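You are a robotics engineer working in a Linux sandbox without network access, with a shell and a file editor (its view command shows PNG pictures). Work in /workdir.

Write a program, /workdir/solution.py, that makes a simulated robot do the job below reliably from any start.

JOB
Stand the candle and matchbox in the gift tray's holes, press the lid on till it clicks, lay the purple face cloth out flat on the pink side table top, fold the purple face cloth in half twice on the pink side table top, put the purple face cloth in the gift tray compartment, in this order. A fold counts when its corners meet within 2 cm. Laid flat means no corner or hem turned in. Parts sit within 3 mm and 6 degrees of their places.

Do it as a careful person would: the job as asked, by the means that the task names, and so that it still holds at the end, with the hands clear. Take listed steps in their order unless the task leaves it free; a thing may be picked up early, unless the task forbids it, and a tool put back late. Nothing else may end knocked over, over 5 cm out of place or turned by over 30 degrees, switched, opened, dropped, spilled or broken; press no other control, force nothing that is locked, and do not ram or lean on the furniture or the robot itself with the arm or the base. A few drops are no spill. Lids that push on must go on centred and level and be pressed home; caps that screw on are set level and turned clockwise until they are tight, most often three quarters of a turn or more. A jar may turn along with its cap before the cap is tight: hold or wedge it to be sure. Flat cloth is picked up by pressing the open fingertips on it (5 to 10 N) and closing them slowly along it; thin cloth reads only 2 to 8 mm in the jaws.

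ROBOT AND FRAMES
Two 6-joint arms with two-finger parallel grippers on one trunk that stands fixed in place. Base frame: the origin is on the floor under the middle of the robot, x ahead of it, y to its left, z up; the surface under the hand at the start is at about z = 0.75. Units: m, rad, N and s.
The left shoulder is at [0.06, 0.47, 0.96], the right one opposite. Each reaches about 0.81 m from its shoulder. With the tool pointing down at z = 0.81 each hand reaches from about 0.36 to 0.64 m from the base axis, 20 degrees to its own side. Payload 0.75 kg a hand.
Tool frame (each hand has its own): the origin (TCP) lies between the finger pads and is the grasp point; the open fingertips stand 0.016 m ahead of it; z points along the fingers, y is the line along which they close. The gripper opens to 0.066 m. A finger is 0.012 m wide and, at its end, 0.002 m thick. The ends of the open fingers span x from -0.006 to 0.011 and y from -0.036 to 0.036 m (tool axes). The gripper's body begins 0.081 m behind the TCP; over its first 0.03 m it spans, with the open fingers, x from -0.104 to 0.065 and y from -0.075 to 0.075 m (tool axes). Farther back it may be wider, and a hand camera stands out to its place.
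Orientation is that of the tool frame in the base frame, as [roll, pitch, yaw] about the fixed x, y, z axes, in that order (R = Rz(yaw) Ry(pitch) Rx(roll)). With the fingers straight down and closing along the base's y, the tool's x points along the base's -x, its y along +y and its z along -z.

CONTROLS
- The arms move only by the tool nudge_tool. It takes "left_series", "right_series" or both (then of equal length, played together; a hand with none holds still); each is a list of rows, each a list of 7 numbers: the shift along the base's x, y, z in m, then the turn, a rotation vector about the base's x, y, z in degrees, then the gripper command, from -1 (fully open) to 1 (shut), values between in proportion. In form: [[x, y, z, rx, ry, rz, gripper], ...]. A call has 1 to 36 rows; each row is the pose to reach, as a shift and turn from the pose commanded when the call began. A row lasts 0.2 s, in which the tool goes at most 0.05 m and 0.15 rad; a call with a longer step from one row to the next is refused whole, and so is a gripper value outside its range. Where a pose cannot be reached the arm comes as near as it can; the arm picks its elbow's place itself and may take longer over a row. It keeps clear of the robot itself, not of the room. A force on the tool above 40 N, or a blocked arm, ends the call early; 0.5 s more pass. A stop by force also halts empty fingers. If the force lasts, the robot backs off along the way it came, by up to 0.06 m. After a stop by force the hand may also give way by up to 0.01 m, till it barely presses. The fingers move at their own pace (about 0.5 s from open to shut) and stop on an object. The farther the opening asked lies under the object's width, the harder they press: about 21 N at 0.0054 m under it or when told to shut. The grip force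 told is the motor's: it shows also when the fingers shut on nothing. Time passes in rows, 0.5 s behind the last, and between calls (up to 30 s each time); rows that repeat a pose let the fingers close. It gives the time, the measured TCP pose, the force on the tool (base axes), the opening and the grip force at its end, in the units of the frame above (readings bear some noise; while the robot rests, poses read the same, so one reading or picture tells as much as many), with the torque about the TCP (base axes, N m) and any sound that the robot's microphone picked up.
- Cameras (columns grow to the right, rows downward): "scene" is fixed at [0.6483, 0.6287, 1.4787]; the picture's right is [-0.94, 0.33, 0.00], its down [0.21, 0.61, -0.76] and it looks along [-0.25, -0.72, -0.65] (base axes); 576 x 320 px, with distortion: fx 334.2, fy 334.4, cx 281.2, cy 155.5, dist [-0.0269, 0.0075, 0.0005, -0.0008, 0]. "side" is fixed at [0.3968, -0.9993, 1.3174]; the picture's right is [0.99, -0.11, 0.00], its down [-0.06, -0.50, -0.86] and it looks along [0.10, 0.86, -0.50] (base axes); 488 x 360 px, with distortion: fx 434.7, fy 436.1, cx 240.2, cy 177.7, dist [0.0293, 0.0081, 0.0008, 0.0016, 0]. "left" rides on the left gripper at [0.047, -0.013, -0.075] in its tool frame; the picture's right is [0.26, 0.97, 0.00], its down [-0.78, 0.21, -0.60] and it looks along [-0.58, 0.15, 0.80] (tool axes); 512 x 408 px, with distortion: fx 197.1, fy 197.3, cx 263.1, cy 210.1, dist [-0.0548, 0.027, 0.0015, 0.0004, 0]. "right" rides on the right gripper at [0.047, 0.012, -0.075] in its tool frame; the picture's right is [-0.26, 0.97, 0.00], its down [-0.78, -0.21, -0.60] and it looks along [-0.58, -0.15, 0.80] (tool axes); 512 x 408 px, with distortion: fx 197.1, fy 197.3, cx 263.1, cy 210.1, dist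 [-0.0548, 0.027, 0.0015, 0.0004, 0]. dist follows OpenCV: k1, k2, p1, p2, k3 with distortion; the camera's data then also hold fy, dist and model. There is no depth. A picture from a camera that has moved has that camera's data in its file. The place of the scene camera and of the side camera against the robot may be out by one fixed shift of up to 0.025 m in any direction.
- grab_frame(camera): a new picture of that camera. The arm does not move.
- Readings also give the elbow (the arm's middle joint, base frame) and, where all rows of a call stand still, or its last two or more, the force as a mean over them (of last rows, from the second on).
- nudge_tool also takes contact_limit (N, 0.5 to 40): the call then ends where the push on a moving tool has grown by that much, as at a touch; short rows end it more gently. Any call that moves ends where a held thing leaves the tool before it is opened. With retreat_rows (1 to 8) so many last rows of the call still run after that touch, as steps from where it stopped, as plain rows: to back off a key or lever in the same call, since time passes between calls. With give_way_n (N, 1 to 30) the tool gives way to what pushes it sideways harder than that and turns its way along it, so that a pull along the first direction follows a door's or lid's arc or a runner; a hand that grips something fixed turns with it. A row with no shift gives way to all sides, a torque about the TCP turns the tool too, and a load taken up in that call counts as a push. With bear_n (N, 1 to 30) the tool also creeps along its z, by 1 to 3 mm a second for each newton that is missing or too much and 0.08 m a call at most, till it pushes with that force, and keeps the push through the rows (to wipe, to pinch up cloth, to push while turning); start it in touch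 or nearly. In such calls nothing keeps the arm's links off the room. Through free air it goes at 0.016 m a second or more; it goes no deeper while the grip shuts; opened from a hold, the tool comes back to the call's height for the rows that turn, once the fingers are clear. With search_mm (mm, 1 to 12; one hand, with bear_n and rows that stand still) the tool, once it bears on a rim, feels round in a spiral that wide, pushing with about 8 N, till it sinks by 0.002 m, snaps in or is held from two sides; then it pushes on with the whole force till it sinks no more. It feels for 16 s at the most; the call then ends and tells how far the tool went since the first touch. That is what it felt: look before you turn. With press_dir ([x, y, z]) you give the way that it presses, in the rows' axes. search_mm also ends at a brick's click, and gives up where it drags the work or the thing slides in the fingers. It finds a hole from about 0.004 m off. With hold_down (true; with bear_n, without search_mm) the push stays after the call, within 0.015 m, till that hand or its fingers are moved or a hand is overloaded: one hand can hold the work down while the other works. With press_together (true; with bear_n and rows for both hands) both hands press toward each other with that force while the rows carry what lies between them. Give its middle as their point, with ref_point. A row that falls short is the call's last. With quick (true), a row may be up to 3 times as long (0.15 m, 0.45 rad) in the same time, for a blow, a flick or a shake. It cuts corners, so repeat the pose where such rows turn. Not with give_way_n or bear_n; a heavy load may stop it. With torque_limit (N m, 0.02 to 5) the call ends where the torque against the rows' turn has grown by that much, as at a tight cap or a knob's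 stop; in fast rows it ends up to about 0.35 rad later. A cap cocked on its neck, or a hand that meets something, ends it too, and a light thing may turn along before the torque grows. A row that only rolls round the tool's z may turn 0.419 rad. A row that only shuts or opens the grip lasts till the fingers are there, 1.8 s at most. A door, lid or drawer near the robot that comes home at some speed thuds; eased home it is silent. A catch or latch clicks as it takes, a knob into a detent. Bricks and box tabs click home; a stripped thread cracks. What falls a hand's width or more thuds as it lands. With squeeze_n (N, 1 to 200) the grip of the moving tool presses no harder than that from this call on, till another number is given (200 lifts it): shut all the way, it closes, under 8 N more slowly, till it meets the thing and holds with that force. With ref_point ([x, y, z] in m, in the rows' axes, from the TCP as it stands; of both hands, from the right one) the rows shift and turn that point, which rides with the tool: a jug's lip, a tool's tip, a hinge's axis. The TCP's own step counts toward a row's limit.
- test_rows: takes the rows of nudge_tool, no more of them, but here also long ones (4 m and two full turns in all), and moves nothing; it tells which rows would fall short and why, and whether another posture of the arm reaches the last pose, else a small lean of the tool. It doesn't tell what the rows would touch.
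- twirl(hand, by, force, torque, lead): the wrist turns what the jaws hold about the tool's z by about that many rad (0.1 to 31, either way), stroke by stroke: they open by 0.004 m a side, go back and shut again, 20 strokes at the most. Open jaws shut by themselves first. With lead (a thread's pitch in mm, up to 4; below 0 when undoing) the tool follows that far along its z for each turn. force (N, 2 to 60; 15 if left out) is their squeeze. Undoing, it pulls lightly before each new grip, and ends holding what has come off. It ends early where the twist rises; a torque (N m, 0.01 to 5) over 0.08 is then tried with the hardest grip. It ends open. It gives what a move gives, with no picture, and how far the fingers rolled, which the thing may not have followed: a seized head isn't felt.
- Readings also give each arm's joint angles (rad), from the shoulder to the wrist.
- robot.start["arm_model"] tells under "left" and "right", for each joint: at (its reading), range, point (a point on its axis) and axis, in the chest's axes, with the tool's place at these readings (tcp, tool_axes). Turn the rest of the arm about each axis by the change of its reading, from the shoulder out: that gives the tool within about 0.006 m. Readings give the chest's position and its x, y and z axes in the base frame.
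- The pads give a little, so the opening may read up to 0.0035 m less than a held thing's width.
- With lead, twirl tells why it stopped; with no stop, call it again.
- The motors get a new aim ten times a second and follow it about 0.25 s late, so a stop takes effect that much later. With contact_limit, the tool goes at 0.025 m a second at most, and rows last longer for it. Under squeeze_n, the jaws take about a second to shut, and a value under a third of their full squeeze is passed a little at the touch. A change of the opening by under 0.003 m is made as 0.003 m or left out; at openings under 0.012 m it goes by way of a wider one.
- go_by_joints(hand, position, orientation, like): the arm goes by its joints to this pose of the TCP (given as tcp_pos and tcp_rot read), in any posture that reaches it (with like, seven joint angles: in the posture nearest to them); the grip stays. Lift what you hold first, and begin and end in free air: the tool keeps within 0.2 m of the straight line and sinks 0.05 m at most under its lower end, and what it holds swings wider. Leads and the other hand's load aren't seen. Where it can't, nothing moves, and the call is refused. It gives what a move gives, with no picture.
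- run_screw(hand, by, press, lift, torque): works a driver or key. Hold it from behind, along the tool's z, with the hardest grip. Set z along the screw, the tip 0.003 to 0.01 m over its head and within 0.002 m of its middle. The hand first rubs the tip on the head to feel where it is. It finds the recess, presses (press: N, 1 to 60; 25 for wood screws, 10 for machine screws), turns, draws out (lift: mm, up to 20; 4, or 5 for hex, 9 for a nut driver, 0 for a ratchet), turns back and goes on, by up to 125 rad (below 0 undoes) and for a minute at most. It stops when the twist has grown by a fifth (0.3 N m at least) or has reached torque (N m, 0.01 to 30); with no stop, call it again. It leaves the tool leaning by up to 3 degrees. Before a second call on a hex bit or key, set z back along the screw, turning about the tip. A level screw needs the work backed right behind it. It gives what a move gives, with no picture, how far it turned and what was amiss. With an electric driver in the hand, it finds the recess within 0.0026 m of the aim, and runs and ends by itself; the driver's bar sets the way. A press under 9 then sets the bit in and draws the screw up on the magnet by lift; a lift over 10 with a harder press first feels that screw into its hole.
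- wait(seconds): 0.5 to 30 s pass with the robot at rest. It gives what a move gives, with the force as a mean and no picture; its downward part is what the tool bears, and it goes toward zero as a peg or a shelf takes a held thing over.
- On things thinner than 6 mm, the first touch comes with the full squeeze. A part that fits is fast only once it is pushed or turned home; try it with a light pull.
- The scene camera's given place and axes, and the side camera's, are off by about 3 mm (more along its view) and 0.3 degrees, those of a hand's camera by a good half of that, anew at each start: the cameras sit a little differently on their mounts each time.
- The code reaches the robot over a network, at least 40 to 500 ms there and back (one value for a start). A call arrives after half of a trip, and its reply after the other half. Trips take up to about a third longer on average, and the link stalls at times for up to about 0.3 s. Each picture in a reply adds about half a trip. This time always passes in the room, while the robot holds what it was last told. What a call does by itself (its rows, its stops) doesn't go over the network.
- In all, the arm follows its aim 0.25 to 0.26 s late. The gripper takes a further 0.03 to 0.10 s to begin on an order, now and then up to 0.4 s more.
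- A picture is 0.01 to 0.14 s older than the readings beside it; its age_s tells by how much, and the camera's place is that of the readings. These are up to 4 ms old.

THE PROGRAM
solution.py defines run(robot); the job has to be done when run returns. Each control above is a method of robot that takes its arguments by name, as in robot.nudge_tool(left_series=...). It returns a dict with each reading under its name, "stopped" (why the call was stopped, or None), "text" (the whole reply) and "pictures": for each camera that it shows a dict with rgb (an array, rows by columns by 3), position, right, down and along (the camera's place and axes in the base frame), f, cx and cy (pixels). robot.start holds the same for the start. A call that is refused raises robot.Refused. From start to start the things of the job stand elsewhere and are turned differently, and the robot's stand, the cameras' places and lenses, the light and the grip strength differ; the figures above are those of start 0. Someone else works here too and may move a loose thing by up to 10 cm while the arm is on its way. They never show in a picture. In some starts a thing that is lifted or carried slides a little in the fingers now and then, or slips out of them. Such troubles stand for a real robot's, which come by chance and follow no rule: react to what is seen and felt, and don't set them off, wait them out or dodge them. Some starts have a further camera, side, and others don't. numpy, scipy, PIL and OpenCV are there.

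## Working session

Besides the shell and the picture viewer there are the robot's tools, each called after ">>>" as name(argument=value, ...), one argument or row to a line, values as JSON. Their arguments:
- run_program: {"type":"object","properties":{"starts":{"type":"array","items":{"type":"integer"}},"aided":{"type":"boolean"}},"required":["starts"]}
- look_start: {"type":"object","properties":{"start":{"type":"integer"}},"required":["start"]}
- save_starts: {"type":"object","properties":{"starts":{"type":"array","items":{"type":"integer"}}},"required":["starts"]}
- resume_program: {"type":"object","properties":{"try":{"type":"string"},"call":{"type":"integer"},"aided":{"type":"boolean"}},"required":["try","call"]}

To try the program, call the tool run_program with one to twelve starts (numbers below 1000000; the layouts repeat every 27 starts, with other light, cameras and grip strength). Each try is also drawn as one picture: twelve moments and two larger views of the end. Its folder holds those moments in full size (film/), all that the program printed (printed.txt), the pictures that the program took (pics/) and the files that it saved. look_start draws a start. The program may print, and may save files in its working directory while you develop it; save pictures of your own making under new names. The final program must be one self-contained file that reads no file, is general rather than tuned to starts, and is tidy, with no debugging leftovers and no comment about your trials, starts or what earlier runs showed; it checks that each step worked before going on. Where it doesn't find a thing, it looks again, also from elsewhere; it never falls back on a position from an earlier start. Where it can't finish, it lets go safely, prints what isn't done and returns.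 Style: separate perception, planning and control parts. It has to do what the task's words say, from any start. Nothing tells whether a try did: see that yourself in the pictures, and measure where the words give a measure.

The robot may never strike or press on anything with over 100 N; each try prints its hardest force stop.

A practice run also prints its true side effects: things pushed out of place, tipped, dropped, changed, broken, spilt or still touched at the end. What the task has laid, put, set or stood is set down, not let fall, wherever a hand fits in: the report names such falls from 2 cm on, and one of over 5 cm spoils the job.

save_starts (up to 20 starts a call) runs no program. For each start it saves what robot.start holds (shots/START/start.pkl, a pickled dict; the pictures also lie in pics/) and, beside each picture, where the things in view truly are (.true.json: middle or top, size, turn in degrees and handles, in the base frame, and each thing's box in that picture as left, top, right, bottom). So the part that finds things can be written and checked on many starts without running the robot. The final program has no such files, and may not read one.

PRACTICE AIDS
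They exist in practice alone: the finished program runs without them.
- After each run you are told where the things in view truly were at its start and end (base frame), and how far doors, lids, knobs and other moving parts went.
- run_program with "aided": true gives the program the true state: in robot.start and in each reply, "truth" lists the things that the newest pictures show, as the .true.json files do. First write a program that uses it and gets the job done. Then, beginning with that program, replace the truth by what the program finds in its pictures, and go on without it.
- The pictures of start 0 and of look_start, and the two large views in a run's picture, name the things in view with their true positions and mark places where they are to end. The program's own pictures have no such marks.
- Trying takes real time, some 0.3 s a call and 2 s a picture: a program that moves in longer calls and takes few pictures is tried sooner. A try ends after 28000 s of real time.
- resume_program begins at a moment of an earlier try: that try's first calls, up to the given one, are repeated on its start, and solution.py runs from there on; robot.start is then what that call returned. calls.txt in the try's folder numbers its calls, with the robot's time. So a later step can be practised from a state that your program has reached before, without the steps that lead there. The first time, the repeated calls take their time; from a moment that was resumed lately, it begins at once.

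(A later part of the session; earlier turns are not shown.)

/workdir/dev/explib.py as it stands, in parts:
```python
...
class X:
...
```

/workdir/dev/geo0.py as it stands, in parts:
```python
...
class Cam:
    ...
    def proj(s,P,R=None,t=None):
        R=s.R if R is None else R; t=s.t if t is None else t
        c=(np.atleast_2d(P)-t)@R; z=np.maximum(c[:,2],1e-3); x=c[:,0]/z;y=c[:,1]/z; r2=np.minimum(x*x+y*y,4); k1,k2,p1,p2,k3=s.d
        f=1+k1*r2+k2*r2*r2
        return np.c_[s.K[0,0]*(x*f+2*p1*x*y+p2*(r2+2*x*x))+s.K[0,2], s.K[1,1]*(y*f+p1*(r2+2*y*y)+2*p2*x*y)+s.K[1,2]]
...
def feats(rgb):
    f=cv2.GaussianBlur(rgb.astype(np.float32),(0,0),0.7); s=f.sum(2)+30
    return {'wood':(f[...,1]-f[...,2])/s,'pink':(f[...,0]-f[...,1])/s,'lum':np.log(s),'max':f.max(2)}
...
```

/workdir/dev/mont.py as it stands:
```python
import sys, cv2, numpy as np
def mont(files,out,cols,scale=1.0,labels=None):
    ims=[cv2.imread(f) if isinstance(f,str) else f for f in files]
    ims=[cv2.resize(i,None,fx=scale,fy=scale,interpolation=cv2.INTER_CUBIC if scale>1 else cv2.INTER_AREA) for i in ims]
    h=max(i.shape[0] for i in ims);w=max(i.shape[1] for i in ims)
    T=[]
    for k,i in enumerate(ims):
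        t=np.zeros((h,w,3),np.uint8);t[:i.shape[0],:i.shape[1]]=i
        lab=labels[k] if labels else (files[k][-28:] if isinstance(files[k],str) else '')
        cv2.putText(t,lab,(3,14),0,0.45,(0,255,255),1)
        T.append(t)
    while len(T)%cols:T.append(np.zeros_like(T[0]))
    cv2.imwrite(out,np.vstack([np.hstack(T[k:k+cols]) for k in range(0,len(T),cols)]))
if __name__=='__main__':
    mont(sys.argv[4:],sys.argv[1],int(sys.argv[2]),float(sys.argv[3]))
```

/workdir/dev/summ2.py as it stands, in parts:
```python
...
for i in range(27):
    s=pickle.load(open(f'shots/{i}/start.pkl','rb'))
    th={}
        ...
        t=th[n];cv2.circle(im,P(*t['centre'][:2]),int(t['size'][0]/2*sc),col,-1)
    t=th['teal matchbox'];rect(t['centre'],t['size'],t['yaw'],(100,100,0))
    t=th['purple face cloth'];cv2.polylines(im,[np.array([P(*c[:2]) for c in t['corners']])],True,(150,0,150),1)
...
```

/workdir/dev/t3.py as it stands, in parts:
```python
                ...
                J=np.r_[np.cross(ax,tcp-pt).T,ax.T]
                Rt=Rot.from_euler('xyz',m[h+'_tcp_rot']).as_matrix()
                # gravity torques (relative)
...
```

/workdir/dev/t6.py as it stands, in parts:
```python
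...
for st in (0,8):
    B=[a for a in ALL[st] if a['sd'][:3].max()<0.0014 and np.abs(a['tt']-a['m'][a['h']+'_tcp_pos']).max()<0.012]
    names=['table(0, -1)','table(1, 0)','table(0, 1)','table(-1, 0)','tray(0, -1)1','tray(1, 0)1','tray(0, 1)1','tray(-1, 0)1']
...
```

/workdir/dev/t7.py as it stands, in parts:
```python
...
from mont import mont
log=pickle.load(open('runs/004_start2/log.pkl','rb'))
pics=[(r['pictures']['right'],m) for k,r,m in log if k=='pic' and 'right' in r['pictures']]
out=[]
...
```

View /workdir/dev/m.png

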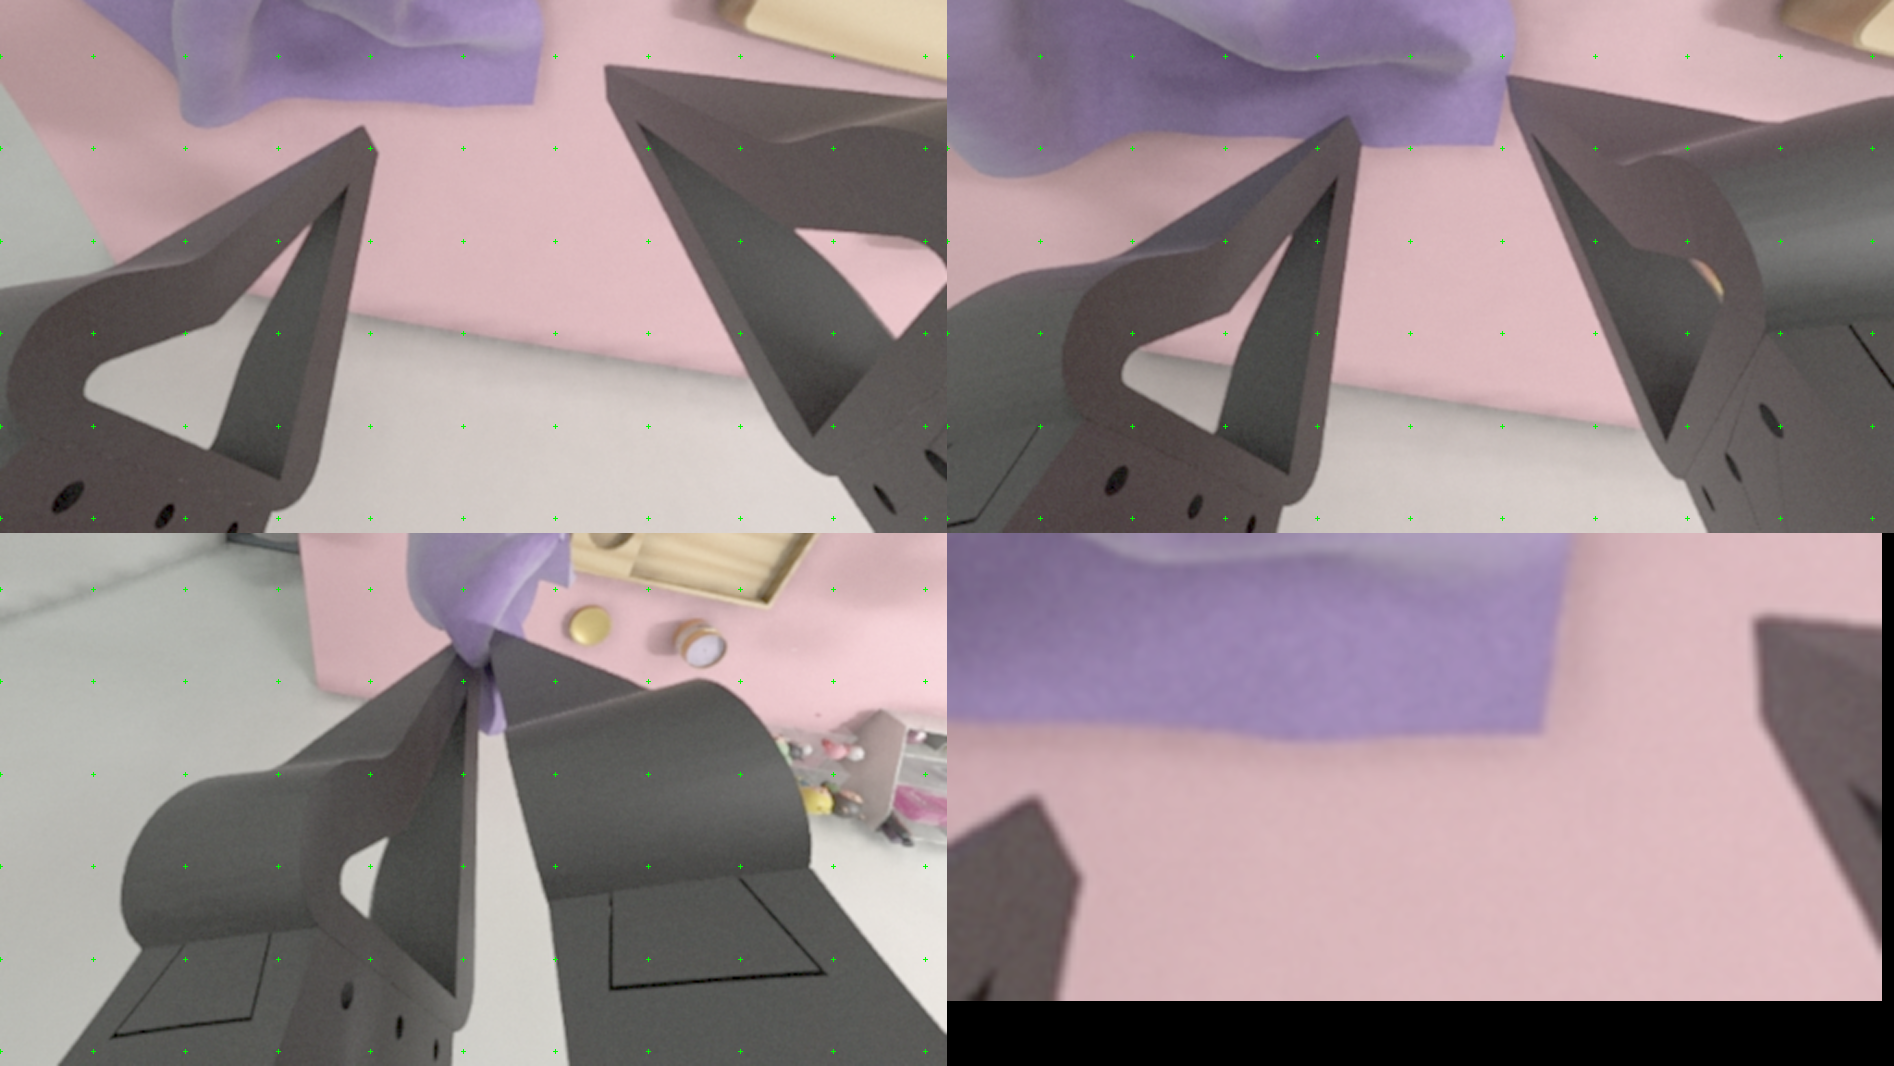

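```bash
cd /workdir && cat > dev/t8.py <<'E'
import sys; sys.path.insert(0,'dev')
from geo0 import *
from mont import mont
data=[]
def add(p,m,h,grp):
    c=Cam(p); Rt=Rot.from_euler('xyz',m[h+'_tcp_rot']).as_matrix(); tcp=np.array(m[h+'_tcp_pos'])
    s0=pickle.load(open(f'shots/{grp[0]}/start.pkl','rb')); c0=Cam(s0['pictures'][h]); Rt=Rot.from_euler('xyz',s0[h+'_tcp_rot']).as_matrix()
    c.R=Rt.T@c0.R; c.t=Rt.T@(c0.t-s0[h+'_tcp_pos'])
    data.append((c,m[h+'_width'],grp,feats(c.rgb)['lum']))
for i in range(24):
    s=pickle.load(open(f'shots/{i}/start.pkl','rb'))
    for h in ('left','right'): add(s['pictures'][h],s,h,(i,h))
print(data[0][0].t,data[1][0].t,data[2][0].t,data[3][0].t); print(data[0][0].R,data[1][0].R)
log=pickle.load(open('runs/004_start2/log.pkl','rb'))
pics=[(r['pictures']['right'],m) for k,r,m in log if k=='pic' and 'right' in r['pictures']]
for i in (1,2,6,7): add(*pics[i],'right',(2,'right'))
G=sorted(set(d[2] for d in data))
def pts(th,w):
    o=[]
    for sg,t in ((1,th[:12]),(-1,th[:12])):
        P=t.reshape(4,3)*[1,sg,1]+[0,sg*w/2,0]; cen=P.mean(0)
        for a,b,f in ((0,2,np.linspace(.1,.75,10)),(0,1,np.linspace(.25,.75,4)),(1,3,np.linspace(.1,1,10))):
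            for u in f: o.append((P[a]+(P[b]-P[a])*u,P[b]-P[a],cen))
    return [np.array(x) for x in zip(*o)]
th=np.array([0.006,0.001,0.016,-0.006,0,0.016,0.02,0.0,-0.03,-0.02,0,-0.03]); X=np.zeros((len(G),6))
def pose(c,y): return Rot.from_rotvec(y[3:]).as_matrix()@c.R,c.t+y[:3]
for rad in (16,8,4,2):
    M=[]
    for c,w,g,L in data:
        R,t=pose(c,X[G.index(g)]); P,T,C=pts(th,w); uv=c.proj(P,R,t); tg=c.proj(P+T*0.01,R,t)-uv; tg/=np.linalg.norm(tg,axis=1)[:,None]
        n=np.c_[tg[:,1],-tg[:,0]]; n*=np.sign(((uv-c.proj(C,R,t))*n).sum(1))[:,None]
        s=np.arange(-rad-2,rad+2.1,.5); q=uv[:,None]+s[None,:,None]*n[:,None]
        gr=gaussian_filter1d(map_coordinates(np.exp(L),[q[...,1],q[...,0]],order=1,mode='nearest'),1.5,axis=1,order=1,mode='nearest')
        k=np.clip(gr.argmax(1),1,len(s)-2);i=np.arange(len(k));a,b,d=gr[i,k-1],gr[i,k],gr[i,k+1]
        off=s[k]+.5*np.clip(.5*(a-d)/(a-2*b+d-1e-9),-1,1); ok=b>12
        if w<0.01: ok[10:24]=False; ok[34:]=False; ok[24:34]&=True
        M.append((uv+off[:,None]*n,n,ok))
    def res(x):
        o=[];Y=x[12:].reshape(-1,6)
        for (c,w,g,L),(q,n,ok) in zip(data,M):
            o.append((((c.proj(pts(x[:12],w)[0],*pose(c,Y[G.index(g)]))-q)*n).sum(1))[ok]/0.5)
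        return np.r_[np.concatenate(o),(Y/[.0017,.0017,.0017,.003,.003,.003]).ravel()*0.7,(x[[8,11]]+0.03)/1e-5]
    r=least_squares(res,np.r_[th,X.ravel()],loss='soft_l1',f_scale=max(1,rad/3),x_scale=0.001,max_nfev=8)
    th=r.x[:12];X=r.x[12:].reshape(-1,6); print(rad,np.round(th*1e3,2).reshape(4,3).tolist(),np.percentile(abs(r.fun),[50,90]))
for h in ('left','right'):
    Y=X[[g[1]==h for g in G]]; print(h,np.round(Y.mean(0)*1e3,2),np.round(Y.std(0)*1e3,2))
out=[]
for k in (0,5,48,51):
    c,w,g,L=data[k]; im=cv2.resize(c.rgb[120:300,100:450,::-1],None,fx=2.5,fy=2.5)
    for u in c.proj(pts(th,w)[0],*pose(c,X[G.index(g)])): cv2.circle(im,tuple(((u-[100,120]+.5)*2.5).astype(int)),1,(0,255,0),-1)
    out.append(im)
mont(out,'dev/m.png',2,1)
E
time python3 dev/t8.py
```

```text
[ 0.0466034  -0.01261619 -0.07475022] [ 0.04695499  0.01276265 -0.07458736] [ 0.04707651 -0.01204575 -0.0746352 ] [ 0.04753305  0.01265472 -0.07501385]
[[ 2.56280327e-01 -7.74247670e-01 -5.78671703e-01]
 [ 9.66602500e-01  2.05298916e-01  1.53401310e-01]
 [ 3.00661468e-05 -5.98659252e-01  8.01003807e-01]] [[-2.55488764e-01 -7.73849621e-01 -5.79553497e-01]
 [ 9.66811796e-01 -2.04908914e-01 -1.52601729e-01]
 [-6.64887862e-04 -5.99307185e-01  8.00518867e-01]]
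16 [[8.11, 1.17, 19.46], [-1.6, 0.95, 15.91], [20.7, 7.27, -30.28], [-17.36, 4.46, -26.74]] [1.08814642 3.3613341 ]
8 [[8.4, 0.5, 17.81], [-0.88, -0.35, 15.24], [19.3, 14.8, -30.32], [-18.02, 4.49, -30.06]] [0.34054184 1.02513154]
4 [[8.25, 0.64, 18.0], [-0.65, -0.5, 14.96], [18.83, 17.86, -29.85], [-17.38, 4.22, -30.27]] [0.32114587 0.99346448]
2 [[8.25, 0.62, 17.96], [-0.64, -0.5, 14.93], [18.75, 18.47, -29.87], [-17.28, 4.18, -30.08]] [0.30949624 0.98393453]
left [ 0.26  0.54 -0.74  0.04 -0.02 -0.22] [1.27 1.07 1.79 0.14 0.09 0.17]
right [-0.63 -0.38  0.63 -0.15 -0.02  0.24] [1.46 0.82 1.24 0.11 0.12 0.11]
real	1m29.903s
user	1m34.028s
sys	0m0.330s
```

View /workdir/dev/m.png

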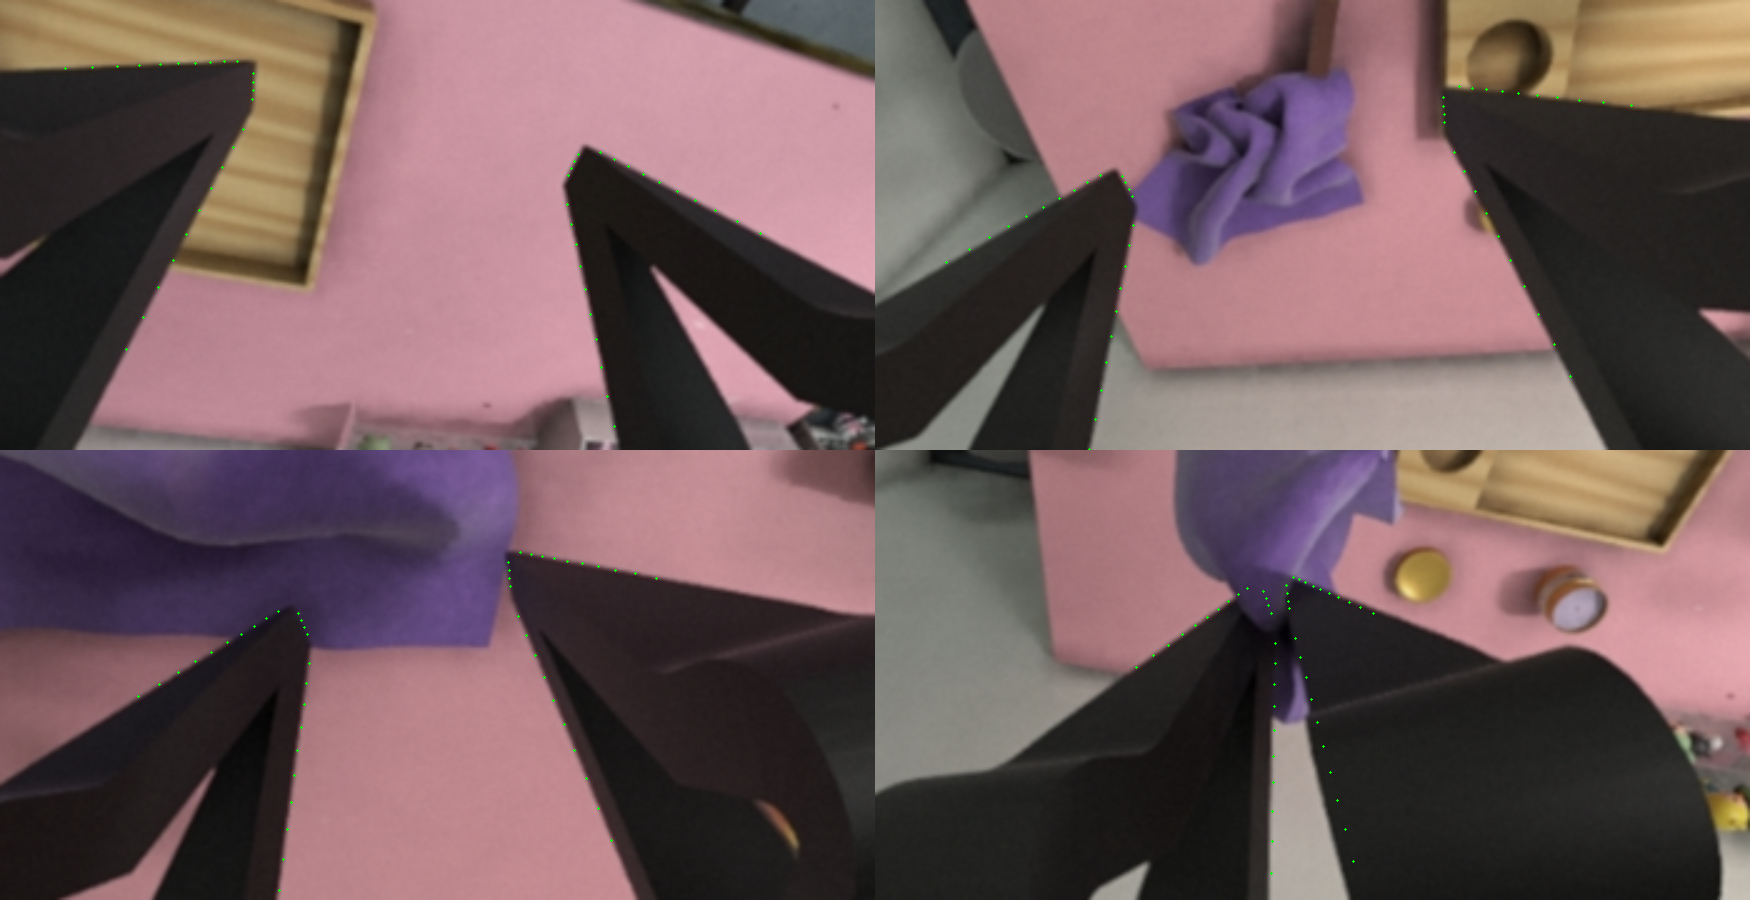

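```bash
cd /workdir && cat > dev/t9.py <<'E'
import sys,json; sys.path.insert(0,'dev')
from geo0 import *
W=900
im=np.full((W,W,3),255,np.uint8)
P=lambda a,b:(int(W/2+a*500-100),int(W/2-b*350))
for v in np.arange(-1.2,1.21,0.2):
    cv2.line(im,P(v,-2),P(v,2),(230,230,230)); cv2.line(im,P(-2,v),P(2,v),(230,230,230))
    cv2.putText(im,f'{v:.1f}',(P(v,0)[0],W-5),0,0.4,(0,0,0)); cv2.putText(im,f'{v:.1f}',(2,P(0,v)[1]),0,0.4,(0,0,0))
pk=[]
for i in range(40):
    s=pickle.load(open(f'shots/{i}/start.pkl','rb'))
    for cam,p in s['pictures'].items():
        f=cv2.GaussianBlur(p['rgb'].astype(np.float32),(0,0),1)+6
        a=np.log(f[...,0]/f[...,1]);b=np.log(f[...,2]/f[...,1])
        m=(a>0.18)&(abs(b-0.1)<0.2)&(f.max(2)>90)
        pa,pb=np.median(a[m]),np.median(b[m]); pk.append((pa,pb,np.median(f[...,0][m]),np.median(f.max(2)[380:,:60]) if cam in('left','right') else np.nan))
        cv2.circle(im,P(pa,pb),3,(0,0,0),1)
        for t in json.load(open(f'shots/{i}/pics/000_{cam}.true.json'))['things']:
            if 'box' in t and any(k in t['name'] for k in ('cloth','tray','tin c','tin l','matchbox')):
                l,tp,r,bt=t['box']; sub=f[max(tp,0):bt,max(l,0):r].reshape(-1,3)
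                if len(sub)==0: continue
                for c in sub[np.random.randint(len(sub),size=40)]:
                    if c.max()>45: cv2.circle(im,P(np.log(c[0]/c[1]),np.log(c[2]/c[1])),1,tuple(int(x) for x in c[::-1]-6),-1)
print(np.nanpercentile(pk,[0,5,50,95,100],axis=0).round(2))
cv2.imwrite('dev/m.png',im)
E
python3 dev/t9.py
```

```text
[[ 2.2000e-01 -4.0000e-02  1.1706e+02  2.7240e+01]
 [ 2.6000e-01  0.0000e+00  1.4490e+02  2.9240e+01]
 [ 3.0000e-01  5.0000e-02  1.7844e+02  3.5730e+01]
 [ 3.5000e-01  9.0000e-02  2.0752e+02  4.3430e+01]
 [ 4.1000e-01  1.7000e-01  2.3797e+02  4.8860e+01]]
```

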